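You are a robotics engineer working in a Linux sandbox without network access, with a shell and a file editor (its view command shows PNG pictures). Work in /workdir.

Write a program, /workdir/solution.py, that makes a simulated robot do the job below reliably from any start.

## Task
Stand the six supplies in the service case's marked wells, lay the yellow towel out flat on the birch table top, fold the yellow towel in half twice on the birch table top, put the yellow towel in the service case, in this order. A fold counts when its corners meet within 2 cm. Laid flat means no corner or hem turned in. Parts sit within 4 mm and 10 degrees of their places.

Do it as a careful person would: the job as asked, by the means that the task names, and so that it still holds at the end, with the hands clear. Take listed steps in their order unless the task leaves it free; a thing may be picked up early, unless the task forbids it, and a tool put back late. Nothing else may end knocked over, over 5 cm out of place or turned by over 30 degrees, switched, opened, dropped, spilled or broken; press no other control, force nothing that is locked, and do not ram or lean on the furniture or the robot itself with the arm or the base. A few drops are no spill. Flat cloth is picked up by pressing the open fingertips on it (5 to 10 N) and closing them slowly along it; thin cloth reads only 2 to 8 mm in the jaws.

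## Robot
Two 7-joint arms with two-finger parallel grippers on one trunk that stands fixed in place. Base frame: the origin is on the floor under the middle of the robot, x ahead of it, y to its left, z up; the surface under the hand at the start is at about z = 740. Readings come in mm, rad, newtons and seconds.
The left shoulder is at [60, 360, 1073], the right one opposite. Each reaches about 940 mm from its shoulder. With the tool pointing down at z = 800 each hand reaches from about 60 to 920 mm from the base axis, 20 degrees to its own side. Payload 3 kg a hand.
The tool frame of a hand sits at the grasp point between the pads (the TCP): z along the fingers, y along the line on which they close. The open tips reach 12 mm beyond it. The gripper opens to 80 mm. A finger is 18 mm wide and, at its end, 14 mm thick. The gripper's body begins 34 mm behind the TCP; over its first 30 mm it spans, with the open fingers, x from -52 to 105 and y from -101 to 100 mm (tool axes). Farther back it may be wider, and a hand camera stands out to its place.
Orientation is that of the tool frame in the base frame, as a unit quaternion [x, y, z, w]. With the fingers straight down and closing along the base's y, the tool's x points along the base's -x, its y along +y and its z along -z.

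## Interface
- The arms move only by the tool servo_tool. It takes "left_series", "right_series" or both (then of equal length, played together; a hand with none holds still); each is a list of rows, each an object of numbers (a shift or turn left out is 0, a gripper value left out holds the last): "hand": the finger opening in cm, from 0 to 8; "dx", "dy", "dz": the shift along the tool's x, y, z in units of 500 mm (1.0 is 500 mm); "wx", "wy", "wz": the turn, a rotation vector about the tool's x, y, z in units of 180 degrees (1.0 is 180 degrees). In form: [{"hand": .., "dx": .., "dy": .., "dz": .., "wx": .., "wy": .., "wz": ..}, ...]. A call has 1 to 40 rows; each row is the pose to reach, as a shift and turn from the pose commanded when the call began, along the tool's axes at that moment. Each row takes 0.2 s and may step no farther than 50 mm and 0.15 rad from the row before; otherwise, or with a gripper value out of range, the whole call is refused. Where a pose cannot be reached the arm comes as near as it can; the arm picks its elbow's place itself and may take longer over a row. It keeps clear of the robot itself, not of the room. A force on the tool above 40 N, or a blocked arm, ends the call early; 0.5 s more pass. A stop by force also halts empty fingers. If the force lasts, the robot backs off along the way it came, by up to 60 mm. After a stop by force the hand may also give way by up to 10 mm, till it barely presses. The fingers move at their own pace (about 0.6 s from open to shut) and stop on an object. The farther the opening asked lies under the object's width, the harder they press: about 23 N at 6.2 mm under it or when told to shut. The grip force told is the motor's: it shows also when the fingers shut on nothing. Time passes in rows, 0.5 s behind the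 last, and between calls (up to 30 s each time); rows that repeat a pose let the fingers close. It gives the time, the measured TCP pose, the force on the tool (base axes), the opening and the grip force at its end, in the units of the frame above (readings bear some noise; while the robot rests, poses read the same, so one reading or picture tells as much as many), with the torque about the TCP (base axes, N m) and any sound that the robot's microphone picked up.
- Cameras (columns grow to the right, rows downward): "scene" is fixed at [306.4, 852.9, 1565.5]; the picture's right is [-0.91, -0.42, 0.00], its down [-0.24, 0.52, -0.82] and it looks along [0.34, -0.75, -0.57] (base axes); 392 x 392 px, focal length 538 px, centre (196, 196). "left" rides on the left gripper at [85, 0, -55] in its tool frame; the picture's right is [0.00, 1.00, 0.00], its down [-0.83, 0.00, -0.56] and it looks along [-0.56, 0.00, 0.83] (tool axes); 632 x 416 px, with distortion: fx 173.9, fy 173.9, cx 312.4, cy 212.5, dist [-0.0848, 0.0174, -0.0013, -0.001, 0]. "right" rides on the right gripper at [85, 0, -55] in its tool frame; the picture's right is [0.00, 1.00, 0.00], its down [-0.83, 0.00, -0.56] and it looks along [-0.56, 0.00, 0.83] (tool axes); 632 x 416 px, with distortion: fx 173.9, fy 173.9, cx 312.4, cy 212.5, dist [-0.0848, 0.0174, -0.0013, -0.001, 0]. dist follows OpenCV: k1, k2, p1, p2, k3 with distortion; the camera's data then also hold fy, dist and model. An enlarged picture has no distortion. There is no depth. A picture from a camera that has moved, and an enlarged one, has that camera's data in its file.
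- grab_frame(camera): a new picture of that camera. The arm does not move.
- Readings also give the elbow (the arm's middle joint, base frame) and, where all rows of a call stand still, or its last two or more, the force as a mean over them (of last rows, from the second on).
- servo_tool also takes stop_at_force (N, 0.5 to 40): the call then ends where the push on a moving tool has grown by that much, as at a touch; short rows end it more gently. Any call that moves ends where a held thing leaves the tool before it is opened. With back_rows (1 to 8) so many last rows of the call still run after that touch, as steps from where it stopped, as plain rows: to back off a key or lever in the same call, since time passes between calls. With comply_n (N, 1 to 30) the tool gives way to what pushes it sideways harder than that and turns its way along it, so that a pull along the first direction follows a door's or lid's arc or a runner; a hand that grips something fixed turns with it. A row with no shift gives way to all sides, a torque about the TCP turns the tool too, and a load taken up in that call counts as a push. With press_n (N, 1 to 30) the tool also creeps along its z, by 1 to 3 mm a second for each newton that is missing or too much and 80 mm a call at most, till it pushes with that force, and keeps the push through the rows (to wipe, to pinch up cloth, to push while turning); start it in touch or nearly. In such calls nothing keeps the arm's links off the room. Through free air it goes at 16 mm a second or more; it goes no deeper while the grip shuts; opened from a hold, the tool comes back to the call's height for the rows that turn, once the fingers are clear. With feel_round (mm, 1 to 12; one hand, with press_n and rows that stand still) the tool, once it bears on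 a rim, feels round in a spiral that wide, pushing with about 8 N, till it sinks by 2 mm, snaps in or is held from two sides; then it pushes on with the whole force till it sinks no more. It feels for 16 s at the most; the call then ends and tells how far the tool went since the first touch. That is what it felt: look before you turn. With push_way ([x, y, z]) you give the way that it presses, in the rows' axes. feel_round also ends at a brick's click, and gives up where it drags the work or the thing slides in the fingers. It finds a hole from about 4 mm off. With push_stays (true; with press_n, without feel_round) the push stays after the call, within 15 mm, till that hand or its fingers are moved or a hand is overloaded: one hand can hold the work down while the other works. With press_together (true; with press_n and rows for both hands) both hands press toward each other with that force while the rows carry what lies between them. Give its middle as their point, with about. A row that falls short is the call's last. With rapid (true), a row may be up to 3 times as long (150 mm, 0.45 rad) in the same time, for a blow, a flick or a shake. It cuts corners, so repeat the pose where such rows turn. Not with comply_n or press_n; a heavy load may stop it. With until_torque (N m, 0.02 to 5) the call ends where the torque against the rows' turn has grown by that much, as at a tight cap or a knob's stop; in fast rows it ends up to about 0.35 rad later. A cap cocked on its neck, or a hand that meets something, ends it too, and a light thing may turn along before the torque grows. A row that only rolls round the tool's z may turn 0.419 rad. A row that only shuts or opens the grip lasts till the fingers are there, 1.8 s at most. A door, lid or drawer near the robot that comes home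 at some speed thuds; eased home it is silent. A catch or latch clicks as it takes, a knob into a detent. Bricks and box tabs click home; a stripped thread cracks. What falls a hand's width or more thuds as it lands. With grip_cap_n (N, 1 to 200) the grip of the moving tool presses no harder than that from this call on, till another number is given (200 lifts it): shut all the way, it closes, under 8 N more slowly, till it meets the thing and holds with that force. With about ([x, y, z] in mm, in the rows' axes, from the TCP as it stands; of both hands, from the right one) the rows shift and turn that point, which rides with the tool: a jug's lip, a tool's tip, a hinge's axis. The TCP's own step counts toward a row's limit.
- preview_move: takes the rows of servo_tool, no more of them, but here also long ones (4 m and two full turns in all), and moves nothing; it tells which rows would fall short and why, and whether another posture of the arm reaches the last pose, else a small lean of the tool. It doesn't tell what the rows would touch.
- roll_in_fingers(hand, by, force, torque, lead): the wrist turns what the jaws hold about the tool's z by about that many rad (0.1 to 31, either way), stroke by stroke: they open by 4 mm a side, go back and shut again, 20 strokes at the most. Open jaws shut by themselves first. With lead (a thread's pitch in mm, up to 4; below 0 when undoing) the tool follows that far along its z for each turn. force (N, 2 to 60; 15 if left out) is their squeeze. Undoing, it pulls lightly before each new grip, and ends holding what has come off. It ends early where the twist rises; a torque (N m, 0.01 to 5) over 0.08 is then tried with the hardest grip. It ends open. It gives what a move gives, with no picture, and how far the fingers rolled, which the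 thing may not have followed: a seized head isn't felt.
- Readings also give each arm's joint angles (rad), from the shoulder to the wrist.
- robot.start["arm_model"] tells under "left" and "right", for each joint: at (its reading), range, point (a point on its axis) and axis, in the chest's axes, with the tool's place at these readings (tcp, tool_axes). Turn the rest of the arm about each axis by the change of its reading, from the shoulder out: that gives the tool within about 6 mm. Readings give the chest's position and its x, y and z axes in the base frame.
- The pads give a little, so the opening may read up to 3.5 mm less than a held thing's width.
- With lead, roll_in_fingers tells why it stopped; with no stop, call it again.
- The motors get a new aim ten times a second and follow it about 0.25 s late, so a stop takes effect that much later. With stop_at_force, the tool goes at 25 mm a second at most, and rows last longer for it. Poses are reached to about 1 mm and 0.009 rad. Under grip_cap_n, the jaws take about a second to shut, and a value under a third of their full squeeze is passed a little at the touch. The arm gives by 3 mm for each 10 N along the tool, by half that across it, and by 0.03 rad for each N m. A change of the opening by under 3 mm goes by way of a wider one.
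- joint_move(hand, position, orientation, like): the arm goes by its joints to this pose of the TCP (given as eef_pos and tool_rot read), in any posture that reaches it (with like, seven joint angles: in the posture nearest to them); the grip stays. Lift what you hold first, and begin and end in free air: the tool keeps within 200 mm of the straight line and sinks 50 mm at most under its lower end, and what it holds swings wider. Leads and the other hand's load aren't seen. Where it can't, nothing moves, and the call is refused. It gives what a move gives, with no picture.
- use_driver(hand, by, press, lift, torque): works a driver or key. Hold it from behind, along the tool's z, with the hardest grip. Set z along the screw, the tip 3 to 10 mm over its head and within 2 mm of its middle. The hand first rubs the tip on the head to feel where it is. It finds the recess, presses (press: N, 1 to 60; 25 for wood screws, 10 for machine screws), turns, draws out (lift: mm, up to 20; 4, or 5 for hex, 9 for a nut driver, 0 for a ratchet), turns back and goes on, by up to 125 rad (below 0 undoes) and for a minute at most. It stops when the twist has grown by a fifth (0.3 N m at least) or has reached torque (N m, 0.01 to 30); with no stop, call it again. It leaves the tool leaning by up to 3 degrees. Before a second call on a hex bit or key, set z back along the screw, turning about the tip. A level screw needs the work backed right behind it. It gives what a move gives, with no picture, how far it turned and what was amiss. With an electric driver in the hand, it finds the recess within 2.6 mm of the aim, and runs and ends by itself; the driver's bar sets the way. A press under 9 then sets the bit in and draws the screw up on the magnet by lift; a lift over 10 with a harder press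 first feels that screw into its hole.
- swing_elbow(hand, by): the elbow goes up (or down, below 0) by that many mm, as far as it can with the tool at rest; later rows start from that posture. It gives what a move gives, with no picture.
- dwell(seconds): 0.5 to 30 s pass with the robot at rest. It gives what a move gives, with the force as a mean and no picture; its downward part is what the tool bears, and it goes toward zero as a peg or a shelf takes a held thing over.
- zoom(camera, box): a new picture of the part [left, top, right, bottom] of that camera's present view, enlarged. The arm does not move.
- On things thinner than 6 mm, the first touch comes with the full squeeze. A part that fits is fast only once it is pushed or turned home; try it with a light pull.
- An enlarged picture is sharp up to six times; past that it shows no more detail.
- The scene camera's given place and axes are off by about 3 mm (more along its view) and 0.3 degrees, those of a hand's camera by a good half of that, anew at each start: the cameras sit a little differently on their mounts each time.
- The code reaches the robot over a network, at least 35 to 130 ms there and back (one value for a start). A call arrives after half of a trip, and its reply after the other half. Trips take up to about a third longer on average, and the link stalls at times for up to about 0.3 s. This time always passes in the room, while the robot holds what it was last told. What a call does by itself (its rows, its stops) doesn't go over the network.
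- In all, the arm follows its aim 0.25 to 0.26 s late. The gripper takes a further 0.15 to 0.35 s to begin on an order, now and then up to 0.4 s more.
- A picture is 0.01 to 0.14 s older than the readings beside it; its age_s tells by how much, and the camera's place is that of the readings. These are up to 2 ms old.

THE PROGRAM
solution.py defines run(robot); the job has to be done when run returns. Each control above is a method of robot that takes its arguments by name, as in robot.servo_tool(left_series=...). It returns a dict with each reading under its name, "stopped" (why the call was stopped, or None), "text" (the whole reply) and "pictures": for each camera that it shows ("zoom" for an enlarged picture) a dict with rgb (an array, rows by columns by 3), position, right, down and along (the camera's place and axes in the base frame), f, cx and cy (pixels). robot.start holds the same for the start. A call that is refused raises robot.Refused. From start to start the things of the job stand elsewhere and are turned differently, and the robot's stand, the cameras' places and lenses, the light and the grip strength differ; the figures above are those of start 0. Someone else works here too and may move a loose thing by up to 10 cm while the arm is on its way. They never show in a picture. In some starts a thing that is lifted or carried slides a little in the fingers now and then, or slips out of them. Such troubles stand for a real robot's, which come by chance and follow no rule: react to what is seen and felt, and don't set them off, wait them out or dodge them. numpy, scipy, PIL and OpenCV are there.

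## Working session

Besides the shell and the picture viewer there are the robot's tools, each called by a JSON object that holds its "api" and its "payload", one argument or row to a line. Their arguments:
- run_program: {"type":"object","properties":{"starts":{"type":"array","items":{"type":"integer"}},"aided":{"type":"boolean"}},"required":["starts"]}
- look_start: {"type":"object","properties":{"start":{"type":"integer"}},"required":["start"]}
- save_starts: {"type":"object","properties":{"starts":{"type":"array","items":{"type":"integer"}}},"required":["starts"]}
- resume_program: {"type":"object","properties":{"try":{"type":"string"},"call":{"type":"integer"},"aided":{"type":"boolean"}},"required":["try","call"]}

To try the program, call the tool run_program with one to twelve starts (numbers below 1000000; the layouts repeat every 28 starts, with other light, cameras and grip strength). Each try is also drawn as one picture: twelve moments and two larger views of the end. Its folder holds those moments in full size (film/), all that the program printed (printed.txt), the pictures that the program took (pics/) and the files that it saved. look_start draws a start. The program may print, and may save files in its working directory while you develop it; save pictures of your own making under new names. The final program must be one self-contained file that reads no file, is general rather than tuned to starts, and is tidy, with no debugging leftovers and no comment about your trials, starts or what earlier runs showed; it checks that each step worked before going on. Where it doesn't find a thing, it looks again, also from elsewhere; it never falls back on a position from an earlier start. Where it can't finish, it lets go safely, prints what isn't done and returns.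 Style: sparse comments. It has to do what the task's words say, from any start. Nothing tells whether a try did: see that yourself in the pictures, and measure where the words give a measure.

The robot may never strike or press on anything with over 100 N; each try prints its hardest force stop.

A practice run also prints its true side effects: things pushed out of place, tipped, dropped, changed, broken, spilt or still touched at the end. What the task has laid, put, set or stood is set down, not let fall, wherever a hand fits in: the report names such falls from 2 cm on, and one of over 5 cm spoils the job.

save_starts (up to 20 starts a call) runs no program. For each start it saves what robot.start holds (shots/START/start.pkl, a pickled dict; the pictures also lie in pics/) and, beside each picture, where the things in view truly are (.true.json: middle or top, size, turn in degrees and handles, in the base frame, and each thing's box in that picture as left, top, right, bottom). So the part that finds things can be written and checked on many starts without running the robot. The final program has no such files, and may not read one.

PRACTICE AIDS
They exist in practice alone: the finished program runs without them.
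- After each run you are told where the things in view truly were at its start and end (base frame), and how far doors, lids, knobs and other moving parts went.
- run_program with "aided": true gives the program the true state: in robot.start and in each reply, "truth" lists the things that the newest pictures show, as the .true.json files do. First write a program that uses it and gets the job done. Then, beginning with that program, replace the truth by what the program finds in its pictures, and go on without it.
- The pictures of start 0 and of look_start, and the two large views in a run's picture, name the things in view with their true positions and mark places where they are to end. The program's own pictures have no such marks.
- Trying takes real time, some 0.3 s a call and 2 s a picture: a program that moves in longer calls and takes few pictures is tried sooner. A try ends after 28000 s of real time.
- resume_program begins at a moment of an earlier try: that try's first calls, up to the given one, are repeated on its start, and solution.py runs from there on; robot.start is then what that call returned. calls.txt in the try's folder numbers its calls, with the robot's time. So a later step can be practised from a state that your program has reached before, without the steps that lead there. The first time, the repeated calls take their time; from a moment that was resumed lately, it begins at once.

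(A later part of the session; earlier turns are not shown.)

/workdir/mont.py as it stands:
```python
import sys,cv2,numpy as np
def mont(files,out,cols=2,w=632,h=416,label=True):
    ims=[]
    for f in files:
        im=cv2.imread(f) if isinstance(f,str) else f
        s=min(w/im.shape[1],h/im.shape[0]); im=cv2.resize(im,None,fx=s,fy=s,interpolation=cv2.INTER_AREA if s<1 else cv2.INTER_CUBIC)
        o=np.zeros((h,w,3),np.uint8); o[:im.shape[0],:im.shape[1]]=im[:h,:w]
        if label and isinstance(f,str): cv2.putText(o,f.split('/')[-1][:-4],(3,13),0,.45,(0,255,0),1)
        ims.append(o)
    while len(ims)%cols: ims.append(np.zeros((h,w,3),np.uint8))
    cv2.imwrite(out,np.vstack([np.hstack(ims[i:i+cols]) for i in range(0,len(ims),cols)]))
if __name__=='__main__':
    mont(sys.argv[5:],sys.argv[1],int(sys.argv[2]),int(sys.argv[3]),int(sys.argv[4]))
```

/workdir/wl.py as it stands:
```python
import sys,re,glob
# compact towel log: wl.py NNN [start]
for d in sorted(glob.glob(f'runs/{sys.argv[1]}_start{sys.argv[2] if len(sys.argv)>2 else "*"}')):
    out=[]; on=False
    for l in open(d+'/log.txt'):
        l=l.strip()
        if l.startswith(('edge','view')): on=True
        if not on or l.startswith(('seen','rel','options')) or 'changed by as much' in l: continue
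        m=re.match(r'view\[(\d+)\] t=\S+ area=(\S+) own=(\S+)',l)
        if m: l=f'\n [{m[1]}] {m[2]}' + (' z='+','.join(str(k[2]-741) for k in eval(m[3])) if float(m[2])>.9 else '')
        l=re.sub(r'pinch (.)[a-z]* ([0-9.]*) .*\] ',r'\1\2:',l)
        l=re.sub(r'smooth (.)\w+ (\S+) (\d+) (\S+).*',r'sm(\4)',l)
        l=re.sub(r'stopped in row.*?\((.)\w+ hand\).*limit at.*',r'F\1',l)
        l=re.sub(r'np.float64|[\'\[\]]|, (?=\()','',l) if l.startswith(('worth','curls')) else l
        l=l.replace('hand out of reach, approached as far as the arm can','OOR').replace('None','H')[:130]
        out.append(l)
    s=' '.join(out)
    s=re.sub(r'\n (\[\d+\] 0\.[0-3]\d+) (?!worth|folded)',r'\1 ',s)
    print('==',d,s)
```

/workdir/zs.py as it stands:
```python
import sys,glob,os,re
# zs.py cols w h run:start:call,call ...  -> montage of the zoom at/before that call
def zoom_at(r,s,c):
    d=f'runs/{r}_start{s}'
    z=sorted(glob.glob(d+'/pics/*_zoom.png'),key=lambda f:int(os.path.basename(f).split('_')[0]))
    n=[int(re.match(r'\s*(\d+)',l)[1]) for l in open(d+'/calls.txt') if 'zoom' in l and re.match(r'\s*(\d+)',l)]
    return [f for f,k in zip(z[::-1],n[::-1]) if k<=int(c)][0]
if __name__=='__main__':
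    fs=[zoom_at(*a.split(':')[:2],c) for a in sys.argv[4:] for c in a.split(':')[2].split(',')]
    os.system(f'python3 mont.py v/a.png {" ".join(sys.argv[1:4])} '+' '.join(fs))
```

```bash
cd /workdir; cat src/b_vision.py src/d_supplies.py
```

```text
LENS = np.array([85.0, 0.0, -55.0])
LENS_AXES = np.array([[0.0, 1.0, 0.0], [-0.826, 0.0, -0.563], [-0.563, 0.0, 0.826]])
WOOD_TINT = np.array([0.2, 0.34])
PADS_SEEN = np.array([0.4, 29.5, 105.65])


def ramp(value, low, high):
    return np.clip((value - low) / (high - low), 0, 1)


def grid(centre, half, step):
    """Points of a square raster; the first index runs along x."""
    ticks = np.arange(-half, half + step / 2, step)
    return np.stack(np.meshgrid(ticks, ticks, indexing="ij"), -1) + centre[:2]


def lifted(xy, z):
    return np.concatenate([xy, np.full(np.shape(xy)[:-1] + (1,), float(z))], -1)


def tint_of(rgb):
    level = np.log(rgb.astype(np.float32) + 4)
    return level[..., :2] - level[..., 1:]


class View:
    """An undistorted picture with its camera."""

    def __init__(self, picture, offset, cast):
        self.rgb = np.asarray(picture["rgb"])
        self.axes = np.array([picture["right"], picture["down"], picture["along"]], float)
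        self.origin = picture["position"] + offset @ self.axes
        self.f, self.middle = picture["f"], vec(picture["cx"], picture["cy"]) - 0.5
        self.tint = tint_of(cv2.GaussianBlur(self.rgb, (0, 0), 0.8)) - np.float32(cast)

    def project(self, points):
        q = (points - self.origin) @ self.axes.T
        return self.middle + self.f * q[..., :2] / np.maximum(q[..., 2:], 1)

    def on_plane(self, pixels, z):
        ray = lifted((np.asarray(pixels, float) - self.middle) / self.f, 1) @ self.axes
        return self.origin + ray * (z - self.origin[2]) / ray[..., 2:]

    def read(self, image, points, outside=0.0):
        pixels = self.project(points)
        return ndimage.map_coordinates(image, [pixels[..., 1], pixels[..., 0]], order=1, cval=outside)

    def likeness(self, tint, least=0.55):
        """How far each pixel has this hue, with at least that share of its strength."""
        along, across = self.tint @ unit(tint), self.tint @ unit([-tint[1], tint[0]])
        stray = np.degrees(np.abs(np.arctan2(across, along)))
        width = 12 if min(tint) > 0.18 else 25
        return ramp(along / norm(tint), least - 0.15, least + 0.15) * ramp(stray, width + 4, width - 4)

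    def bare(self):
        """Pixels that show the bare birch."""
        red = self.rgb[..., 0]
        wood = (norm(self.tint - WOOD_TINT) < 0.18) | ((red > 248) & (abs(self.tint[..., 1] - 0.3) < 0.18))
        return np.float32(wood & (red > 0.4 * np.percentile(red, 85)))


def blobs(mask, count, least=25):
    """The pixels (column, row) of the largest patches."""
    _, labels, stats, _ = cv2.connectedComponentsWithStats(np.uint8(mask))
    largest = 1 + np.argsort(-stats[1:, 4])[:count]
    return [np.argwhere(labels == k)[:, ::-1] for k in largest if stats[k, 4] >= least]


class Eyes:
    def __init__(self, rig):
        self.rig = rig
        self.offset = {h: np.zeros(3) for h in HANDS}
        self.cast = {h: np.zeros(2) for h in HANDS}

    def snap(self, hand, low, high):
        """An enlarged picture between two corners, given as slopes from the optical axis."""
        lens = self.rig.robot.start["pictures"][hand]
        size = vec(np.shape(lens["rgb"])[1::-1])
        low, high = (vec(lens["cx"], lens["cy"]) + lens["f"] * vec(corner) for corner in (low, high))
        low = np.clip(low, 0, size - 40)
        box = vec(low, np.clip(high, low + 40, size))
        reply = self.rig.robot.zoom(camera=hand, box=[int(b) for b in box])
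        return View(reply["pictures"]["zoom"], self.offset[hand], self.cast[hand])

    def look(self, hand, point, radius):
        p, r = self.rig.pose(hand)
        q = LENS_AXES @ (r.T @ (point - p) - LENS)
        slope, half = np.arctan2(q[:2], q[2]), np.arctan2(radius, np.hypot(q[:2], q[2]))
        return self.snap(hand, *np.tan(np.clip([slope - half, slope + half], -1.2, 1.2)))

    def look_from(self, hand, eye, yaw, point, radius, alone=True):
        """Brings the camera to eye, or as near as it reaches, with the point in view above the fingers."""
        for _ in range(30):
            to = point - eye
            r = ori(yaw, np.clip(np.degrees(np.arctan2(to[:2] @ toward(yaw), -to[2])) - 20, -35, 25))
            if stretch(hand, eye - r @ LENS, r) < 690:
                break
            eye = eye + vec(15 * unit(SHOULDER[hand][:2] - eye[:2]), 0)
        if alone:
            self.rig.park(OTHER[hand])
        self.rig.travel(hand, eye - r @ LENS, r, 80)
        return self.look(hand, point, radius)

    def calibrate(self, hand):
        """Over bare table: the colour cast from the wood, the camera's seat from the open fingertips."""
        view = self.snap(hand, (-0.55, -0.2), (0.55, 0.5))
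        u, v = np.meshgrid(np.arange(0.28, 0.5, 0.0005), np.arange(0.18, 0.4, 0.0005))
        inner, top = [], []
        for side in (-1, 1):
            red = view.read(np.float32(view.rgb[..., 0]), view.origin + 100 * np.dstack([side * u, v, u * 0 + 1]) @ view.axes)
            dark, light = np.percentile(red, [5, 70])
            parts, _ = ndimage.label(red < (dark + light) / 2)
            pad = parts == np.bincount(parts[parts > 0], minlength=2).argmax()
            if light < 1.6 * dark or pad[0].any() or pad[:, 0].any():
                return False
            inner.append(u[0, np.argmax(pad.sum(0) > 30)])
            top.append(v[np.argmax(pad.sum(1) > 50), 0])
        depth = self.rig.gap(hand) / sum(inner)
        offset = PADS_SEEN - depth * vec((inner[1] - inner[0]) / 2, np.mean(top), 1)
        cast = np.median(view.tint[:len(view.tint) // 2].reshape(-1, 2), 0) - WOOD_TINT
        log('calib', hand, offset.round(2), cast.round(2))
        if norm(offset) > 15 or norm(cast) > 0.25:
            return False
        self.offset[hand], self.cast[hand] = offset, self.cast[hand] + cast
        return True


Job = namedtuple("Job", "supply hand offset width pick put goal")


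def hand_boxes(gap):
    """The hand as boxes in tool axes, for the half with y above zero."""
    g = gap / 2
    return np.array([[(-9.5, g, -6), (9.5, g + 14.5, TIP)], [(-10.5, g + 8, -15), (10.5, g + 21, -6)],
                     [(-11, g + 12, -34), (11, g + 26.5, -15)], [(-20, 0, -110), (20, 103, -34)],
                     [(-52, 0, -80), (-29, 17, -39)], [(20, 0, -80), (66, 8, -48)], [(66, 0, -80), (107, 16, -35)]])


def clearance(p, r, gap, points):
    local = (points[norm(points - p) < 170] - p) @ r
    local[:, 1] = abs(local[:, 1])
    boxes = hand_boxes(gap)[:, :, None]
    return norm(np.maximum(np.maximum(boxes[:, 0] - local, local - boxes[:, 1]), 0)).min(initial=50)


def supply_points(supply, foot, axis):
    circle = toward(np.arange(0, 360, 30)).T @ np.linalg.svd(axis[None])[2][1:]
    levels = [(supply.radius, z) for z in np.arange(supply.label + 5, 0, -9)]
    levels += [(supply.cap, supply.height), (supply.cap, supply.height - 9), (supply.cap / 3, supply.height)]
    return foot + np.vstack([radius * circle + z * axis for radius, z in levels])


def bench_points(case):
    """Room to keep out of: the case, the parts beside its wells and the leaflet that leans behind the supplies."""
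    x, y = grid(vec(0, 5), 400, 10).reshape(-1, 2).T
    inside = (abs(x) <= 100) & (abs(y) <= 145)
    z = np.select([x >= 245, (y >= 195) & (x > -70), inside & (abs(x) < 95) & (abs(y + 45) < 95), inside],
                  [TABLE + (x - 240) * 1.6, TABLE + np.where(x > 90, 64, 28), FLOOR - 2, RIM])
    return np.c_[case(np.c_[x, y]), z][z > 0]


def first_choice(options):
    return max(options, key=lambda option: option[0], default=(None, None))


def merit(hand, p, r, gap, points):
    """Rates a pose by the room around the hand and the ease of the arm; None if it will not do."""
    if not (in_reach(hand, p, r) and in_reach(hand, vec(p[:2], CRUISE), r)):
        return None
    room = clearance(p, r, gap, points)
    strain = 0.1 * max(stretch(hand, p, r) - 685, 0) + 0.004 * abs(wrist_turn(hand, p, angles(r)[0]) + 30)
    return 20 + min(room, 10) - strain - 0.035 * abs(angles(r)[1]) if room > 1.5 else None


class Supplies:
    def __init__(self, rig, eyes):
        self.rig, self.eyes = rig, eyes
        self.case = None
        self.housed = set()
        self.seen = {}

    def loose(self):
        return [s for s in SUPPLIES if s not in self.housed]

    def locate_case(self):
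        """Finds the case; a supply that no view shows in its well counts as loose again."""
        spots = [(650, 190), (650, -50), (650, 420), (480, 190), (780, 190), (480, -100), (600, -350)]
        looks = [(vec(spot) - [40, 0], vec(spot), 185) for spot in spots]
        if self.case:
            looks = [(self.case(x, y), self.case(0, 100), 130) for x, y in ((-130, 100), (-60, -30), (-90, 200))] + looks
        sure, sightings = set(), 0
        for eye, spot, radius in looks:
            hand = "left" if spot[1] > -60 else "right"
            view = self.eyes.look_from(hand, vec(eye, TABLE + 175 + radius), 0, vec(spot, DECK), radius)
            case, agreed = find_case(view, self.housed)
            log('case', case and (case.origin.round(1), round(case.yaw, 2)), len(agreed))
            if case:
                self.case, sure, sightings = case, sure | set(agreed), sightings + 1
                if self.housed <= sure or sightings == 3:
                    break
        if not sightings:
            raise Failed("the service case was not found")
        self.housed &= sure

    def survey(self, first=()):
        """Looks for the loose supplies, place by place, each place from two sides."""
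        places = [self.case(p) for p in ((160, 40), (130, -210), (10, -20), (160, 190), (-20, -300), (-200, 100),
                                         (-200, -150), (0, 250), (-200, 350), (-200, -400), (160, -90))]
        best = {s: best_of([]) for s in self.loose()}
        for spot in list(first) + places:
            hand = "left" if spot[1] > -30 else "right"
            views = [self.eyes.look_from(hand, vec(spot + [-90, y], TABLE + 290), 0, vec(spot, TABLE + 30), 150)
                     for y in (70, -70)]
            for supply in best:
                for find, handicap in ((find_standing, 0), (find_fallen, 0.1)):
                    if best[supply].score < 0.47:
                        seen = find(views, supply)
                        log('  see', supply.name, find.__name__, round(seen.score, 2), seen.score > .3 and (self.rig.robot.err(supply, seen.foot + seen.axis * supply.height / 2), seen.foot[2].round(), seen.axis.round(2)))
                        if seen.score > best[supply].score + handicap:
                            best[supply] = seen
            if all(seen.score >= 0.47 for seen in best.values()):
                break
        self.seen = {s: seen for s, seen in best.items() if seen.score > 0.38}

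    def obstacles(self, but):
        return np.vstack([bench_points(self.case)]
                         + [supply_points(s, vec(self.case(s.well), FLOOR), UP) for s in self.housed]
                         + [supply_points(s, seen.foot, seen.axis) for s, seen in self.seen.items() if s != but])

    def free_spot(self):
        """A bare patch of table that both hands reach."""
        middle = vec(400, 0)
        view = self.eyes.look_from("left", vec(middle, TABLE + 330), 0, vec(middle, TABLE), 230)
        places = grid(middle, 240, 4)
        bare = ndimage.median_filter(view.read(view.bare(), lifted(places, TABLE)) > 0.5, 3)
        worth = np.minimum(4 * ndimage.distance_transform_edt(bare), 135) - 0.15 * norm(places - middle)
        return places.reshape(-1, 2)[worth.argmax()]

    def plan_upright(self, supply, goal):
        """The hand, lean and headings with the most room around the supply and around its goal."""
        def best_axes(hand, p, lean, gap):
            rated = ((merit(hand, p, r, gap, points), r) for r in (ori(yaw, lean) for yaw in range(-180, 180, 10)))
            return first_choice(option for option in rated if option[0])

        points, options = self.obstacles(supply), []
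        slim = supply.cap < supply.radius - 2
        width = supply.cap + (supply.cap if slim else supply.radius)
        depths = (supply.height - supply.neck - 15.5,) if slim else (12, 4)
        for hand, depth, lean in itertools.product(HANDS, depths, (0, 8, -8, 16, -16, 24, -24, -34)):
            offset = (supply.height - depth) * UP
            here, pick = best_axes(hand, self.seen[supply].foot + offset, lean, width + 14)
            there, put = best_axes(hand, goal + offset, lean, width + 8) if here else (None, None)
            if there:
                options.append((here + there + 0.25 * depth, Job(supply, hand, offset, width, pick, put, goal)))
        return first_choice(options)[1]

    def plan_raise(self, supply):
        """Takes a lying supply at a slant, so that a quarter turn of the hand stands it up on the spot."""
        (_, foot, axis), points, options = self.seen[supply], self.obstacles(supply), []
        pick, put = ori(heading(axis), -48), ori(heading(axis), 42)
        along = max(0.55 * supply.height, 33)
        offset = along * axis + (max(supply.radius + 2, 17) + TABLE - foot[2] - along * axis[2]) * UP
        goal = vec((foot + offset)[:2], TABLE)
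        for hand in HANDS:
            rates = [merit(hand, p, r, 2 * supply.radius + 14, points) for p, r in ((foot + offset, pick), (goal + along * UP, put))]
            sideways = abs(np.sin(np.radians(wrist_turn(hand, goal, heading(axis)))))
            if all(rates) and sideways > 0.8 and self.case.local(goal)[0] < -200:
                options.append((sideways, Job(supply, hand, offset, 2 * supply.radius, pick, put, goal)))
        return first_choice(options)[1]

    def plan_lay(self, supply, spot):
        """Takes a fallen supply from above and lays it where there is room to raise it."""
        (_, foot, axis), points, options = self.seen[supply], self.obstacles(supply), []
        holds = [(z, supply.radius) for z in np.linspace(9, supply.label, 4)] + [(supply.height - 7, supply.cap)]
        for hand, (along, radius), flip, lean, roll, way in itertools.product(
                HANDS, holds, (0, 180), (0, 15, -15, -30), (0, 20, -20), (90, -90)):
            offset = along * axis + max(2, 16 - supply.radius + abs(roll) * 0.4) * UP
            pick = ori(heading(axis) + flip, lean, roll)
            bearing = heading(spot - SHOULDER[hand][:2]) + way
            put = ori(bearing + flip, lean)
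            rate = merit(hand, foot + offset, pick, 2 * radius + 8, points)
            if rate and in_reach(hand, vec(spot, TABLE), put):
                goal = vec(spot - along * toward(bearing), TABLE + supply.radius)
                rate -= 0.05 * abs(along - 0.45 * supply.height) + 0.15 * abs(roll)
                options.append((rate, Job(supply, hand, offset, 2 * radius, pick, put, goal)))
        return first_choice(options)[1]

    def next_job(self):
        loose = [s for s in self.loose() if s in self.seen]
        for supply in sorted(loose, key=lambda s: self.seen[s].axis[2] > 0.9):
            if self.seen[supply].axis[2] > 0.9:
                job = self.plan_upright(supply, vec(self.case(supply.well), FLOOR))
                if not job and self.case.local(self.seen[supply].foot)[0] > -150:
                    job = self.plan_upright(supply, vec(self.free_spot(), TABLE))
            else:
                job = self.plan_raise(supply) or self.plan_lay(supply, self.free_spot())
            if job:
                return job
        return None

    def pick(self, job):
        """Grips the supply; False if it or its neighbours are no longer where they were seen."""
        rig, supply, hand = self.rig, job.supply, job.hand
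        _, foot, axis = self.seen[supply]
        middle, opening = foot + 0.6 * supply.height * axis, job.width + 14
        rig.park(OTHER[hand])
        rig.travel(hand, vec((foot + job.offset)[:2], CRUISE), job.pick, 80, grip_cap_n=200)
        view = self.eyes.look(hand, middle, 125)
        for other in self.seen:
            seen = find_standing([view], other)
            if other != supply and seen.score > 0.6 and self.seen[other].axis[2] > 0.9:
                self.seen[other] = seen
        room = [clearance(foot + job.offset, job.pick, gap, self.obstacles(supply)) for gap in (opening, opening - 6)]
        opening -= 6 * (room[0] < 1.5)
        if max(room) < 0.5 or slide_supply([(view, view.likeness(supply.tint))], supply, foot, axis, 6).score < 0.25:
            return False
        over = job.offset + (supply.height * axis[2] - job.offset[2] + 17 if axis[2] > 0.9 else 35) * UP
        rig.move(hand, foot + over + 18 * UP, job.pick, opening, step=25)
        view = self.eyes.look(hand, middle, 60)
        score, foot, _ = slide_supply([(view, view.likeness(supply.tint))], supply, foot, axis, 9)
        log(' hover', round(score, 2), rig.robot.err(supply, foot + axis * supply.height / 2))
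        if score < 0.3:
            return False
        foot = foot + vec(0.6 * job.pick[:2, 0], 0)
        rig.settle(hand, foot + over, job.pick)
        if rig.move(hand, foot + job.offset, job.pick, step=4, stop_at_force=5):
            if norm(rig.at(hand) - foot - job.offset) > 5:
                return False
        else:
            rig.settle(hand, foot + job.offset, job.pick)
        rig.move(hand, gap=0)
        log(' shut', brief(rig, hand), job.width); inhand(rig, hand, supply)
        if abs(rig.gap(hand) - job.width + 1) > 4:
            rig.move(hand, gap=opening)
            return False
        return True

    def holding(self, job):
        return self.rig.gap(job.hand) > 8

    def carry(self, job, grip):
        """Takes the supply over its goal, no higher than the things on the way require."""
        rig, hand, points = self.rig, job.hand, self.obstacles(job.supply)
        start = rig.at(hand)[2] + 25
        upright = self.seen[job.supply].axis[2] > 0.9
        for z in np.arange(max(start, DECK + 28 + grip[2]) if upright else CRUISE - 30, CRUISE + 20, 8):
            way = rig.arc(hand, job.goal + grip, job.put, height=z)
            poses = [blend(a, b, t) for a, b in zip(way, way[1:]) for t in np.linspace(0, 1, 12)]
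            tall = points[points[:, 2] > z - grip[2] - 18, :2]
            if all(clearance(p, r, job.width, points) > 14 and norm(tall - p[:2]).min(initial=99) > job.supply.radius + 18
                   for p, r in poses):
                break
        rig.move(hand, way[0][0], step=12)
        return self.holding(job) and not rig.path({hand: way}, step=30) and self.holding(job)

    def let_go(self, job):
        self.rig.move(job.hand, gap=job.width + 8)
        self.rig.shift(job.hand, 50 * UP, step=12)

    def set_down(self, job, grip):
        rig, hand, supply = self.rig, job.hand, job.supply
        axis = job.put @ job.pick.T @ self.seen[supply].axis
        rig.move(hand, job.goal + grip + (18 - supply.height * min(axis[2], 0)) * UP, job.put, step=20)
        rig.move(hand, job.goal + grip - 6 * UP, job.put, step=2, stop_at_force=3)
        held = self.holding(job)
        self.let_go(job)
        self.seen[supply] = Sighting(1.0, job.goal, UP if axis[2] > 0.9 else vec(unit(axis[:2]), 0))
        return held

    def sink(self, job, seat):
        """Lowers the supply; where it meets the edge of its well, a light push lets it slide in."""
        rig, hand, before = self.rig, job.hand, np.inf
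        rig.move(hand, seat - 2 * UP, job.put, step=2.5, stop_at_force=4)
        log(' down', round(rig.at(hand)[2] - seat[2], 1))
        while self.holding(job) and 2 < rig.at(hand)[2] - seat[2] < before - 0.7:
            before = rig.at(hand)[2] - seat[2]
            rig.move(hand, hold=4, press_n=5, push_way=(-UP @ job.put).tolist())
            log(' down', round(rig.at(hand)[2] - seat[2], 1))
        return rig.at(hand)[2] - seat[2] < 13

    def insert(self, job, grip):
        rig, hand, well = self.rig, job.hand, job.goal[:2]
        found, score = find_ring(self.eyes.look(hand, vec(well, DECK), 55), job.supply, well, 6)
        log(' ring', round(score, 2), (found - well).round(1), (found - job.supply.well - rig.robot.all['service case']['centre'][:2]).round(1))
        if score < 0.35:
            rig.travel(hand, vec(well + 20 * toward(angles(job.put)[0]), CRUISE), job.put)
            found, score = find_ring(self.eyes.look(hand, vec(well, DECK), 55), job.supply, well, 9)
            if score < 0.35:
                return False
        rig.path({hand: [(vec(found, rig.at(hand)[2]), job.put, None), (vec(found, DECK + 18) + grip, None, None)]}, step=20)
        around = Frame(found, angles(job.put)[0])
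        for aside in ((0, 0), (1.3, 0), (-1.3, 0), (0, 1.3), (0, -1.3), (2.8, 0), (-2.8, 0)):
            rig.settle(hand, vec(around(aside), rig.at(hand)[2]), job.put)
            inhand(rig, hand, job.supply)
            seated = self.sink(job, vec(around(aside), FLOOR) + grip)
            if seated or not self.holding(job):
                break
            rig.shift(hand, 9 * UP, step=5)
        if not (seated and self.holding(job)):
            return False
        self.let_go(job)
        self.case = Frame(self.case.origin + (found - well) / 2, self.case.yaw)
        self.housed.add(job.supply)
        del self.seen[job.supply]
        return True

    def roll_free(self, supply):
        """Rolls a fallen supply under the closed fingertips, away from what hems it in."""
        rig, (_, foot, axis), points, options = self.rig, self.seen[supply], self.obstacles(supply), []
        middle = foot + 0.6 * supply.label * axis
        walls, top = points[points[:, 2] > middle[2], :2], middle + (supply.radius + TIP) * UP
        away = max((vec(toward(heading(axis) + turn), 0) for turn in (90, -90)),
                   key=lambda way: norm(walls - (middle + 12 * way)[:2]).min() + 0.01 * norm(walls - (middle + 30 * way)[:2]).clip(0, 60).sum())
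        for hand, turn, lean, back in itertools.product(HANDS, (0, 90, 180, -90), (0, 15, -15, -30), (10, 5, 0, -4, -8)):
            r, half = ori(heading(axis) + turn, lean * (turn % 180 == 0)), 9 if turn % 180 else 14
            stroke = [top - back * away, top + (back + 2 * half - 5) * away]
            rates = [merit(hand, p, r, 0, points) for p in stroke]
            if all(rates) and abs(back) < half - 3:
                options.append((min(rates) + 2 * (back + half), (hand, r, stroke)))
        if axis[2] > 0.9 or not options:
            return False
        hand, r, (start, end) = first_choice(options)[1]
        log('roll', supply.name, hand, start.round(), end.round(), angles(r).round())
        rig.park(OTHER[hand])
        rig.travel(hand, start + 20 * UP, r, 0)
        if rig.move(hand, start - 8 * UP, r, step=2, stop_at_force=3):
            rig.move(hand, hold=4, press_n=3, push_way=(-UP @ r).tolist())
            rig.shift(hand, end - start, step=3, hold=2)
        rig.shift(hand, 40 * UP, step=10)
        return True

    def do(self, job):
        grip = job.put @ job.pick.T @ job.offset
        if not self.pick(job):
            return False
        if self.carry(job, grip) and (self.insert if job.goal[2] == FLOOR else self.set_down)(job, grip):
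            return True
        if self.holding(job) and self.rig.gap(job.hand) < job.width + 3:
            back = job._replace(put=job.pick, goal=self.seen[job.supply].foot)
            self.rig.travel(job.hand, vec((back.goal + job.offset)[:2], CRUISE), job.pick)
            self.set_down(back, job.offset)
        else:
            self.housed.add(job.supply)
            self.rig.wait(3)
        return False

    def stow(self):
        self.survey()
        for _ in range(30):
            job = self.next_job()
            if job: log(job.supply.name, job.hand, job.offset.round(), angles(job.pick).round(), angles(job.put).round(), job.goal.round())
            if job and self.do(job):
                continue
            changed = [self.rig.at(job.hand)[:2]] if job else [self.seen[s].foot[:2] for s in self.seen if self.roll_free(s)]
            waiting = self.loose()
            self.locate_case()
            if not self.loose() or not changed and self.loose() == waiting:
                break
            self.survey(changed)
        if self.loose():
            raise Failed("not in their wells: " + ", ".join(s.name for s in self.loose()))
```

```bash
cd /workdir; cat src/c_find.py; python3 wl.py 089
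```

```text
Supply = namedtuple("Supply", "name tint radius label neck cap height well")
SUPPLIES = (
    Supply("air duster", (-0.45, -0.5), 17.5, 67, 75, 10, 98, (64, 118.4)),
    Supply("screen cleaner", (-0.62, 0.55), 15, 55, 63, 8.7, 82, (2, 120.5)),
    Supply("swab tube", (0.2, 1.35), 10.5, 66, 73, 9.5, 85, (64, 76.4)),
    Supply("thermal paste", (0.65, 1.0), 13.5, 27, 34, 12.5, 46, (-58, 78)),
    Supply("fan oil", (1.15, 0.15), 12, 39, 47, 7, 66, (-58, 120.5)),
    Supply("solder tube", (0.42, -0.63), 9, 53, 60, 8, 72, (2, 76.5)),
)
Sighting = namedtuple("Sighting", "score foot axis")
FLOOR, DECK, RIM = TABLE + 7, TABLE + 28.5, TABLE + 33


class Frame:
    """A place and a heading on the table."""

    def __init__(self, origin, yaw):
        self.origin, self.yaw = vec(origin)[:2], yaw
        self.axes = np.array([toward(yaw), toward(yaw + 90)])

    def __call__(self, *local):
        return self.origin + np.asarray(local[0] if len(local) == 1 else local, float) @ self.axes

    def local(self, points):
        return (np.asarray(points)[..., :2] - self.origin) @ self.axes.T

    @classmethod
    def through(cls, local, world):
        a, b = (np.asarray(p, float) @ [1, 1j] for p in (local, world))
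        yaw = np.degrees(np.angle(np.sum((b - b.mean()) * np.conj(a - a.mean()))))
        return cls(np.mean(world, 0) - cls((0, 0), yaw)(np.mean(local, 0)), yaw)


def ring_score(view, shade, supply, places):
    circle = toward(np.arange(0, 360, 10)).T
    total = 0
    for extra, weight in ((2.3, 1), (-1.2, -1), (5.8, -1)):
        total = total + weight * view.read(shade, lifted(places[..., None, :] + (supply.radius + extra) * circle, DECK))
    return np.clip(total, 0, 1).mean(-1)


def ring_shade(view, supply):
    light = view.rgb.max(-1).astype(np.float32)
    return view.likeness(supply.tint, 0.35) * light / np.maximum(ndimage.maximum_filter(light, 7), 1)


def find_ring(view, supply, near, reach):
    shade = ring_shade(view, supply)
    for half, step in ((reach, 1.5), (1.6, 0.2)):
        places = grid(near, half, step).reshape(-1, 2)
        score = ring_score(view, shade, supply, places)
        near = places[score.argmax()]
    return near, score.max()


def colour_edges(view, supply, foot, axis):
    """Points on the outline of a supply's label and cap, with their outward directions."""
    sight = unit(foot + axis * supply.height / 2 - view.origin)
    side = unit(np.cross(axis, sight))
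    front = np.cross(axis, side)
    turn = np.radians(np.linspace(-75, 75, 9))[:, None]
    spoke, tangent = np.cos(turn) * front + np.sin(turn) * side, np.cos(turn) * side - np.sin(turn) * front
    upward = unit(np.cross(tangent, sight))
    upward *= np.sign(upward @ axis)[:, None]
    points, normals = [], []
    for radius, low, high, near in ((supply.radius, 5, supply.label, 1),
                                    (supply.cap, supply.neck + 1, supply.height, np.sign(sight @ axis))):
        points += [radius * spoke + low * axis, near * radius * spoke + high * axis]
        normals += [-upward, upward]
        for way in (side, -side):
            points.append(radius * way + np.linspace(low + 2, high - 2, 9)[:, None] * axis)
            normals.append(np.tile(way, (9, 1)))
    return np.vstack(points), np.vstack(normals)


def outline_score(sights, supply, foot, axis, margin, shifts=0):
    score = 0
    for view, shade in sights:
        points, normals = colour_edges(view, supply, foot, axis)
        inside, outside = (view.read(shade, foot + shifts + points + way * margin * normals) for way in (-1, 1))
        score = score + (inside * (1 - outside)).mean(-1) / len(sights)
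    return score


def slide_supply(sights, supply, foot, axis, reach):
    """Slides the supply's outline sideways till it matches the pictures best."""
    for half, step, margin in ((reach, 3, 4), (4, 1, 1.8), (1.2, 0.2, 0.9)):
        shifts = lifted(grid(np.zeros(2), half, step).reshape(-1, 1, 2), 0)
        score = outline_score(sights, supply, foot, axis, margin, shifts)
        foot = foot + shifts[score > score.max() - 0.005, 0].mean(0)
    return Sighting(outline_score(sights, supply, foot, axis, 1.8), foot, axis)


def turn_supply(sights, supply, middle, yaw, rise):
    """Fits place and direction in space, which takes two views."""
    def pose(v):
        axis = vec(toward(v[3]) * np.cos(np.radians(v[4])), np.sin(np.radians(v[4])))
        return v[:3] - axis * supply.height / 2, axis

    best = vec(middle, yaw, rise)
    for margin in (5, 3, 1.8):
        simplex = np.vstack([best, best + 1.6 * margin * np.eye(5)])
        best = optimize.minimize(lambda v: -outline_score(sights, supply, *pose(v), margin), best, method="Nelder-Mead",
                                 options={"initial_simplex": simplex, "maxfev": 110}).x
    return Sighting(outline_score(sights, supply, *pose(best), 1.8), *pose(best))


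def best_of(sightings):
    return max(sightings, key=lambda s: s.score, default=Sighting(0.0, None, None))


def find_standing(views, supply, z=TABLE):
    sights = [(view, view.likeness(supply.tint)) for view in views]
    return best_of(slide_supply(sights, supply, vec(view.on_plane(pixels.mean(0), z + share * supply.height)[:2], z), UP, 24)
                   for view, shade in sights for pixels in blobs(shade > 0.5, 5) for share in (0.4, 0.9))


def find_fallen(views, supply):
    sights = [(view, view.likeness(supply.tint)) for view in views]
    guesses = []
    for view, shade in sights:
        for pixels in blobs(shade > 0.5, 5):
            for z, (yaw, rise), along in itertools.product(
                    TABLE + supply.radius + np.arange(0, 70, 12), [(y, 0) for y in range(0, 360, 20)] + [(0, 90)],
                    (0.12, -0.38)):
                axis = UP if rise else vec(toward(yaw), 0)
                middle = view.on_plane(pixels.mean(0), z) + along * supply.height * axis
                score = outline_score(sights, supply, middle - axis * supply.height / 2, axis, 5)
                guesses.append((score, middle, yaw, rise))
    guesses.sort(key=lambda guess: -guess[0])
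    fits = [turn_supply(sights, supply, *guess[1:]) for guess in guesses[:6]]
    score, foot, axis = best_of(fit for fit in fits if TABLE - 6 < fit.foot[2] < TABLE + 90)
    if score and axis[2] > 0.9:
        foot, axis = foot + (axis - UP) * supply.height / 2, UP
    return Sighting(score, foot, axis)


def find_case(view, housed):
    """The case's frame, from its empty wells' rings and the supplies in the others, and the wells that bear it out."""
    marks = []
    for supply in SUPPLIES:
        if supply in housed:
            seen = find_standing([view], supply, FLOOR)
            found = [(seen.foot[:2], seen.score)] if seen.score else []
        else:
            mask = ndimage.binary_closing(view.likeness(supply.tint, 0.35) > 0.5, iterations=2)
            found = [find_ring(view, supply, view.on_plane(pixels.mean(0), DECK), 15) for pixels in blobs(mask, 6)]
        log('   mark', supply.name, supply in housed, [round(float(f[1]), 2) for f in found if f[1] > .2])
        marks += [(supply, place) for place, score in found if score > 0.3]
    best = {}
    for (a, p), (b, q) in itertools.combinations(marks, 2):
        if a != b:
            frame = Frame.through([a.well, b.well], [p, q])
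            best = max(best, {s: place for s, place in marks if norm(frame(s.well) - place) < 5}, key=len)
    if len(best) < 4:
        return None, []
    return Frame.through([s.well for s in best], list(best.values())), list(best)


== runs/089_start0 edge 288.0 296.0 
 [9] 0.194 worth (c2:3, 0.1)(c1:46, -1.1)(c0:3, -0.5)(c3:22, 0.6) 4 79 l4:3.1 [21] 0.294 
 [27] 0.292 worth (c1:8, -0.0)(c0:2, 0.9)(c3:32, 0.6)(c2:61, 0.2) 3 71 r3:2.2 [39] 0.366 l3:7.2 taut 299 3.9 2.2 [H, 0] taut 302 3.8 2.2 [H, 0] 
 [68] 0.573 worth (c1:120, 0.7)(c2:2, 1.0)(c3:3, 0.5)(c0:47, 0.1) 1 138 hem 1 -11 309 r6:2.9 l6:3.2 taut 296 3.1 2.9 [H, H] 
 [97] 1.000 z=3,0,0,7 worth (c1:3, 0.8)(c2:1, 0.8)(c3:2, 0.9)(c0:3, 0.7) 0 303 curls (c1:3, -2)(c2:1, -2)(c3:2, 5)(c0:3, 2) l6:2.8 r6:2.9 grip [2.8, 2.9] 
 [119] 0.504 folded? [161.1 318. ] 0.964 pairs=[309,318,6,8,315,312] r7:3.7 [136] the left forearm leant on something, up to 40 N | stopped in row 5 (right hand): the arm was blocked (forearm on the other a pushed [ 418. -264.  857.] 80.0 [[363,153,747],[363,-150,743],[364,-156,741],[359,157,741]] pairs=[303,313,6,8,309,307] grip [1.8, 3.2] 
 [158] 0.299 folded? [199.5 203.4] 0.722 pairs=[9,42,108,112,117,104] 
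 [161] 0.299 worth (c3:90, 0.5)(c3:163, 0.7)(c0:149, 0.7)(c0:1, 0.4) 2 146 r3:7.7 [172] 0.277 
 [178] 0.281 worth (c1:1, 0.7)(c2:21, 0.4)(c0:59, 0.8)(c3:135, 0.5) 3 137 r3:7.6 [188] 0.215 
 [196] 0.213 worth (c0:56, 0.6)(c2:104, -0.3)(c1:32, 0.3)(c2:54, 0.9) 4 115 r3:6.8 [206] 0.231 
 [212] 0.251 worth (c1:34, 0.1)(c2:60, 0.3)(c0:28, -0.6)(c3:68, 0.8) 4 155 l4:4.1 [224] 0.379 r6:2.4 taut 397 3.4 2.4 [0, H] 
 [238] 0.595 
 [241] 0.598 l5:3.2 taut 294 3.1 2.4 [H, H] time
== runs/089_start10 edge 238.0 246.0 
 [9] 0.195 worth (c3:91, -0.6)(c2:10, 0.1)(c0:3, 0.1)(c3:10, -0.0) 5 94 l4:2.4 [21] 0.390 r6:2.7 taut 383 2.3 2.7 [0, 0] 
 [35] 0.469 l5:2.6 taut 263 2.6 2.7 [H, 0] [53] Fr 
 [60] 0.751 worth (c1:6, -0.9)(c2:2, 0.8)(c3:2, 0.6)(c0:3, 0.6) 3 239 hem 1 -6 312 r6:2.9 l6:2.6 taut 294 2.6 2.9 [H, H] 
 [90] 1.002 z=0,0,0,0 worth (c1:2, 0.9)(c2:3, 0.9)(c3:2, 0.8)(c0:2, 0.7) 0 307 curls (c1:2, 1)(c2:3, 0)(c3:2, 1)(c0:2, 1) l6:2.5 r6:2.8 grip [2.5, 2.8] 
 [112] 0.503 folded? [160.2 318.6] 0.966 pairs=[313,317,2,4,314,316] r7:3.5 pushed [ 366. -247.  854.] 80.1 [[304,146,746],[311,-143,743],[311,-144,741],[304,149,744]] pairs=[289,293,2,4,290,292] grip [3.5, 6.7] [149] left OOR: row 4 (row 4: the arm would meet the other arm; short by 16.0 mm and 0.0 rad) 
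 [154] 0.260 folded? [161.3 162.5] 0.974 pairs=[11,6,8,2,7,11] 
 [167] 0.262 folded? [161.7 163.2] 0.971 pairs=[11,6,8,3,7,11] taken [439. 142. 761.] 4.1 [[331,62,747],[325,61,741],[317,62,742],[317,61,748]] pairs=[9,6,8,14,15,11] in [664. 147. 768.] 3.0 [[561,65,754],[537,79,748],[537,81,750],[538,80,756]] pairs=[28,6,3,28,29,8] 
 [180] 0.277 folded? [170.3 178.4] 0.893 pairs=[29,6,3,29,30,8] pack True
== runs/089_start14 edge 238.0 246.0 
 [9] 0.210 worth (c2:3, 0.1)(c1:46, -0.5)(c0:4, -0.0)(c3:13, 0.4) 5 102 l4:8.2 [22] 0.352 r6:3.4 taut 303 3.9 3.2 [0, H] taut 296 3.9 3.3 [0, H] 
 [50] 0.353 worth (c1:3, -0.4)(c0:2, 0.8)(c3:15, -0.0) 3 248 r3:3.9 [60] 0.395 l3:2.8 taut 332 2.8 3.4 [H, -22] [75] 0.359 r3:0.0 r5:2.8 taut 241 2.8 2.8 [H, H] 
 [104] 0.748 worth (c0:4, 0.3)(c3:3, 0.7)(c2:2, 1.0)(c1:4, 0.5) 3 248 hem 1 -6 312 r6:2.9 l6:3.3 taut 288 3.0 2.9 [H, H] 
 [134] 0.943 z=0,6,0,1 worth (c0:4, 0.7)(c3:2, 0.8)(c2:34, 0.5)(c1:2, 0.7) 1 269 sm(c2:18) 
 [143] 0.932 z=0,6,0,0 worth (c0:5, 0.7)(c3:2, 0.8)(c2:33, 0.6)(c1:3, 0.7) 0 277 hem 1 -88 306 r6:2.5 l6:3.4 taut 291 2.9 2.5 [H, H] 
 [172] 1.012 z=0,6,0,2 worth (c1:2, 0.7)(c0:2, 0.8)(c3:2, 0.8)(c2:5, 0.8) 0 311 curls (c1:2, 3)(c0:2, -2)(c3:2, 0)(c2:5, 0) l6:2.5 r6:2.4 grip [2.5, 2.4] 
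 [194] 0.505 folded? [160.6 318.3] 0.968 pairs=[9,3,313,318,316,315] r7:3.9 pushed [ 366. -250.  854.] 79.8 [[307,-144,741],[310,-140,749],[306,142,743],[306,144,741]] pairs=[9,3,282,288,286,284] grip [4.1, 5.9] time
== runs/089_start2 edge 236.0 246.0 
 [10] 0.284 worth (c2:87, -0.7)(c1:54, -0.6)(c0:2, 0.3)(c3:2, 0.4) 5 115 r4:4.4 [20] 0.369 l6:2.1 taut 310 2.1 4.2 [45, -22] 
 [35] 0.456 [36] right OOR: row 7 (row 7: the arm would meet the other arm; short by 34.0 mm and 0.035 rad) REFUSED joint_move it found no way there; nothing moved [37] right OOR: row 1 (row 1: the arm would meet the other arm; short by 34.0 mm and 0.035 rad) [39] right OOR: row 4 (row 4: the arm would meet the other arm; short by 5.0 mm and 0.0 rad) 
 [46] 0.438 worth (c2:3, 1.0)(c3:69, 0.8)(c1:13, 0.5)(c1:97, 0.6) 3 107 l3:8.6 [59] 0.359 r3:2.3 taut 320 3.2 2.3 [0, -22] 
 [73] 0.524 
 [76] 0.565 l3:0.0 l5:2.7 taut 265 2.7 2.3 [H, -22] 
 [106] 0.768 worth (c3:3, 0.2)(c0:5, 0.9)(c1:2, 0.5)(c2:1, 0.8) 2 183 hem 1 -21 307 r6:2.7 l6:2.8 taut 286 2.8 2.7 [H, H] 
 [135] 1.015 z=0,0,1,4 worth (c3:3, 0.9)(c0:4, 0.9)(c1:2, 0.8)(c2:2, 0.8) 0 313 curls (c3:3, 2)(c0:4, -4)(c1:2, 0)(c2:2, 0) l6:2.8 r6:2.6 grip [2.8, 2.6] 
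 [157] 0.508 folded? [158.9 319.6] 0.979 pairs=[316,316,3,4,318,314] r7:3.9 [173] Fl [174] Fr [176] Fl pushed [ 363. -265.  858.] 80.1 [[308,-161,742],[300,154,742],[300,155,744],[307,-159,744]] pairs=[315,314,2,3,316,313] grip [5.1, 2.1] 
 [200] 0.293 folded? [183.1 200.8] 0.779 pairs=[11,7,95,97,102,89] 
 [203] 0.293 worth (c2:3, 0.9)(c3:137, 0.1)(c0:206, 0.7)(c0:103, 0.4) 2 140 r3:5.1 [214] 0.215 
 [220] 0.224 worth (c2:3, -0.0)(c0:66, -1.4)(c3:62, 0.7)(c1:80, 0.4) 4 133 l3:3.9 [233] 0.371 
 [244] 0.365 worth (c1:69, 0.4)(c2:2, 0.6)(c3:78, -0.9)(c3:51, 0.5) 3 103 r3:0.1 r4:3.0 [263] 0.388 l3:3.8 taut 274 3.8 3.0 [H, 0] taut 276 3.7 3.0 [H, 0] time
== runs/089_start7 edge 238.0 246.0 
 [9] 0.214 worth (c2:56, -0.5)(c0:2, 0.2)(c3:6, -0.0)(c2:54, -1.0) 5 97 l4:7.9 [21] 0.330 
 [27] 0.335 worth (c1:7, -0.2)(c0:83, 0.2)(c3:12, 0.2)(c2:78, -0.8) 4 117 l3:2.4 [39] 0.357 r3:3.4 taut 266 2.1 3.4 [45, H] taut 260 1.9 3.4 [45, H] 
 [68] 0.403 worth (c3:39, 0.2)(c2:3, 0.4)(c0:2, 1.0)(c1:35, 0.8) 4 145 l3:4.7 [81] 0.329 
 [91] 0.329 worth (c3:1, 0.0)(c2:43, -0.0)(c1:63, 0.2)(c3:51, 0.2) 4 52 l4:2.0 
 [102] 0.434 r6:2.7 taut 333 2.0 2.7 [22, H] 
 [117] 0.513 l5:2.7 taut 233 0.0 2.7 [H, H] 
 [135] 0.207 worth (c1:66, 0.6)(c0:93, 0.8)(c3:52, -0.8)(c3:67, -0.3) 2 81 r3:2.9 [145] 0.290 
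 [154] 0.274 worth (c1:55, -0.8)(c0:3, 0.1)(c2:16, 0.1)(c3:3, 0.5) 4 101 r3:3.7 [165] 0.283 
 [171] 0.278 worth (c3:33, 0.6)(c1:119, -0.7)(c0:3, 0.9)(c2:28, -0.5) 3 114 l4:2.5 [183] 0.388 r6:7.4 taut 397 2.5 3.1 [0, H] 
 [198] 0.492 
 [201] 0.500 l5:11.0 taut 289 10.2 2.6 [H, H] 
 [227] 0.895 worth (c2:4, 0.6)(c1:6, 0.3)(c0:1, 1.0)(c3:3, 1.0) 1 250 hem -1 -5 310 r6:2.6 l6:2.9 taut 292 2.9 2.6 [H, H] time
== runs/089_start9 edge 236.0 246.0 
 [9] 0.198 worth (c2:6, -0.0)(c1:34, -1.0)(c0:3, 0.1)(c3:3, 0.2) 5 94 l4:2.7 [22] 0.331 r6:7.6 taut 322 3.0 4.2 [0, H] 
 [37] 0.505 
 [40] 0.546 l5:2.6 taut 243 2.6 4.2 [H, H] 
 [65] 0.649 worth (c1:34, 0.2)(c2:76, 0.2)(c3:3, 0.8)(c0:0, 1.0) 3 140 hem -1 -101 311 [70] Fr r6:2.8 l6:2.5 taut 296 2.5 2.8 [H, H] 
 [97] 0.993 z=2,0,0,0 worth (c0:1, 0.9)(c1:20, -0.3)(c2:3, 0.8)(c3:1, 0.8) 1 288 sm(c1:15) 
 [106] 0.991 z=2,0,0,0 worth (c0:1, 1.0)(c1:18, -0.0)(c2:3, 0.8)(c3:1, 0.9) 1 290 hem -1 -90 309 [110] Fr r6:2.6 l6:2.6 taut 295 2.6 2.6 [H, H] 
 [137] 1.010 z=2,0,0,0 worth (c3:1, 0.9)(c0:1, 0.9)(c1:19, -0.3)(c2:1, 0.9) 1 294 sm(c1:17) 
 [146] 1.009 z=2,0,0,0 worth (c3:1, 0.8)(c0:1, 1.0)(c1:17, 0.0)(c2:2, 0.9) 1 297 hem -1 -91 297 r6:2.3 [152] Fr l6:2.0 taut 221 2.1 2.2 [0, H] 
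 [174] 0.754 worth (c2:1, 0.9)(c3:2, 0.9)(c0:79, 0.7)(c1:53, -0.1) 1 228 hem 1 -80 310 [179] Fr r6:2.7 
 [192] 0.736 worth (c2:2, 0.9)(c3:2, 0.9)(c0:78, 0.8)(c1:48, -0.8) 1 228 hem -1 -80 279 r6:2.4 l6:2.8 taut 274 2.8 2.4 [H, H] 
 [226] 0.588 worth (c1:81, 0.8)(c2:3, 0.9)(c3:2, 0.9)(c0:72, 0.4) 1 162 hem 1 18 310 l6:3.3 r6:2.8 taut 294 2.7 2.8 [H, H] time
```

```bash
cd /workdir; grep -n "\[17[0-9]\]" runs/089_start2/log.txt | cut -c1-400; sed -n 168,178p runs/089_start2/calls.txt | cut -c1-300; grep -h "stopped in row" runs/08[3-9]*/log.txt | cut -c1-260 | head -40; ls runs/089_start2; tail -5 runs/089_start2/printed.txt
```

```text
64:   [173] stopped in row 5 (left hand): the force on the tool passed its limit at 40 N (the readings are from after the stop); the commanded pose is now the measured one
65:   [174] stopped in row 5 (right hand): the force on the tool passed its limit at 40 N (the readings are from after the stop); the commanded pose is now the measured one
66:   [176] stopped in row 1 (left hand): the force on the tool passed its limit at 40 N (the readings are from after the stop); the commanded pose is now the measured one
168 399.9 s servo_tool
169 403.7 s servo_tool
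170 405.2 s servo_tool
171 406.4 s servo_tool
172 408.0 s servo_tool
173 409.6 s servo_tool
174 411.5 s servo_tool
175 413.1 s servo_tool
176 413.9 s servo_tool
177 415.1 s servo_tool
178 416.7 s servo_tool
   [33] stopped in row 17 (left hand): the force on the tool changed by as much as was asked; the commanded pose now lies on the row's line, as far along as the tool got
   [74] stopped in row 17 (left hand): the force on the tool changed by as much as was asked; the commanded pose now lies on the row's line, as far along as the tool got
   [94] stopped in row 11 (right hand): the force on the tool changed by as much as was asked; the commanded pose now lies on the row's line, as far along as the tool got
   [118] stopped in row 17 (right hand): the force on the tool changed by as much as was asked; the commanded pose now lies on the row's line, as far along as the tool got
   [142] stopped in row 17 (left hand): the force on the tool changed by as much as was asked; the commanded pose now lies on the row's line, as far along as the tool got
   [172] stopped in row 24 (right hand): the force on the tool changed by as much as was asked; the commanded pose now lies on the row's line, as far along as the tool got
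   [187] stopped in row 7 (right hand): the force on the tool changed by as much as was asked; the commanded pose now lies on the row's line, as far along as the tool got
   [218] stopped in row 17 (left hand): the force on the tool changed by as much as was asked; the commanded pose now lies on the row's line, as far along as the tool got
   [308] stopped in row 18 (left hand): the force on the tool changed by as much as was asked; the commanded pose now lies on the row's line, as far along as the tool got
   [323] stopped in row 16 (left hand): the force on the tool changed by as much as was asked; the commanded pose now lies on the row's line, as far along as the tool got
   [359] stopped in row 13 (left hand): the force on the tool changed by as much as was asked; the commanded pose now lies on the row's line, as far along as the tool got
   [431] stopped in row 13 (left hand): the force on the tool changed by as much as was asked; the commanded pose now lies on the row's line, as far along as the tool got
   [580] stopped in row 22 (left hand): the force on the tool changed by as much as was asked; the commanded pose now lies on the row's line, as far along as the tool got
   [621] stopped in row 30 (right hand): the force on the tool changed by as much as was asked; the commanded pose now lies on the row's line, as far along as the tool got
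   [686] stopped in row 34 (left hand): the force on the tool changed by as much as was asked; the commanded pose now lies on the row's line, as far along as the tool got
   [703] stopped in row 22 (right hand): the force on the tool changed by as much as was asked; the commanded pose now lies on the row's line, as far along as the tool got
   [30] stopped in row 17 (left hand): the force on the tool changed by as much as was asked; the commanded pose now lies on the row's line, as far along as the tool got
   [53] stopped in row 18 (right hand): the force on the tool changed by as much as was asked; the commanded pose now lies on the row's line, as far along as the tool got
   [98] stopped in row 17 (right hand): the force on the tool changed by as much as was asked; the commanded pose now lies on the row's line, as far along as the tool got
   [120] stopped in row 10 (right hand): the force on the tool changed by as much as was asked; the commanded pose now lies on the row's line, as far along as the tool got
   [141] stopped in row 17 (right hand): the force on the tool changed by as much as was asked; the commanded pose now lies on the row's line, as far along as the tool got
   [176] stopped in row 36 (left hand): the force on the tool changed by as much as was asked; the commanded pose now lies on the row's line, as far along as the tool got
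   [191] stopped in row 18 (right hand): the force on the tool changed by as much as was asked; the commanded pose now lies on the row's line, as far along as the tool got
   [226] stopped in row 15 (right hand): the force on the tool changed by as much as was asked; the commanded pose now lies on the row's line, as far along as the tool got
   [259] stopped in row 15 (left hand): the force on the tool changed by as much as was asked; the commanded pose now lies on the row's line, as far along as the tool got
   [372] stopped in row 22 (right hand): the force on the tool changed by as much as was asked; the commanded pose now lies on the row's line, as far along as the tool got
   [404] stopped in row 5 (right hand): the force on the tool passed its limit at 40 N (the readings are from after the stop); the commanded pose is now the measured one
   [405] stopped in row 5 (right hand): the force on the tool passed its limit at 40 N (the readings are from after the stop); the commanded pose is now the measured one
   [406] stopped in row 5 (right hand): the force on the tool passed its limit at 40 N (the readings are from after the stop); the commanded pose is now the measured one
   [407] stopped in row 5 (right hand): the force on the tool passed its limit at 40 N (the readings are from after the stop); the commanded pose is now the measured one
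   [408] stopped in row 5 (right hand): the force on the tool passed its limit at 40 N (the readings are from after the stop); the commanded pose is now the measured one
   [409] stopped in row 5 (right hand): the force on the tool passed its limit at 40 N (the readings are from after the stop); the commanded pose is now the measured one
   [410] stopped in row 5 (right hand): the force on the tool passed its limit at 40 N (the readings are from after the stop); the commanded pose is now the measured one
   [411] stopped in row 5 (right hand): the force on the tool passed its limit at 40 N (the readings are from after the stop); the commanded pose is now the measured one
   [412] stopped in row 5 (right hand): the force on the tool passed its limit at 40 N (the readings are from after the stop); the commanded pose is now the measured one
   [416] stopped in row 5 (right hand): the force on the tool passed its limit at 40 N (the readings are from after the stop); the commanded pose is now the measured one
   [417] stopped in row 5 (right hand): the force on the tool passed its limit at 40 N (the readings are from after the stop); the commanded pose is now the measured one
   [418] stopped in row 4 (right hand): the force on the tool passed its limit at 40 N (the readings are from after the stop); the commanded pose is now the measured one
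   [419] stopped in row 4 (right hand): the force on the tool passed its limit at 40 N (the readings are from after the stop); the commanded pose is now the measured one
   [420] stopped in row 5 (right hand): the force on the tool passed its limit at 40 N (the readings are from after the stop); the commanded pose is now the measured one
calls.txt
film
film.png
log.txt
notes.pkl
pics
printed.txt
solution.py
```

```bash
cd /workdir; python3 zs.py 3 520 520 089:10:154,167,180; ls runs/089_start10/film
```

```text
00_0s.png
01_27s.png
02_46s.png
03_75s.png
04_99s.png
05_124s.png
06_165s.png
07_197s.png
08_246s.png
09_305s.png
10_364s.png
11_433s.png
```

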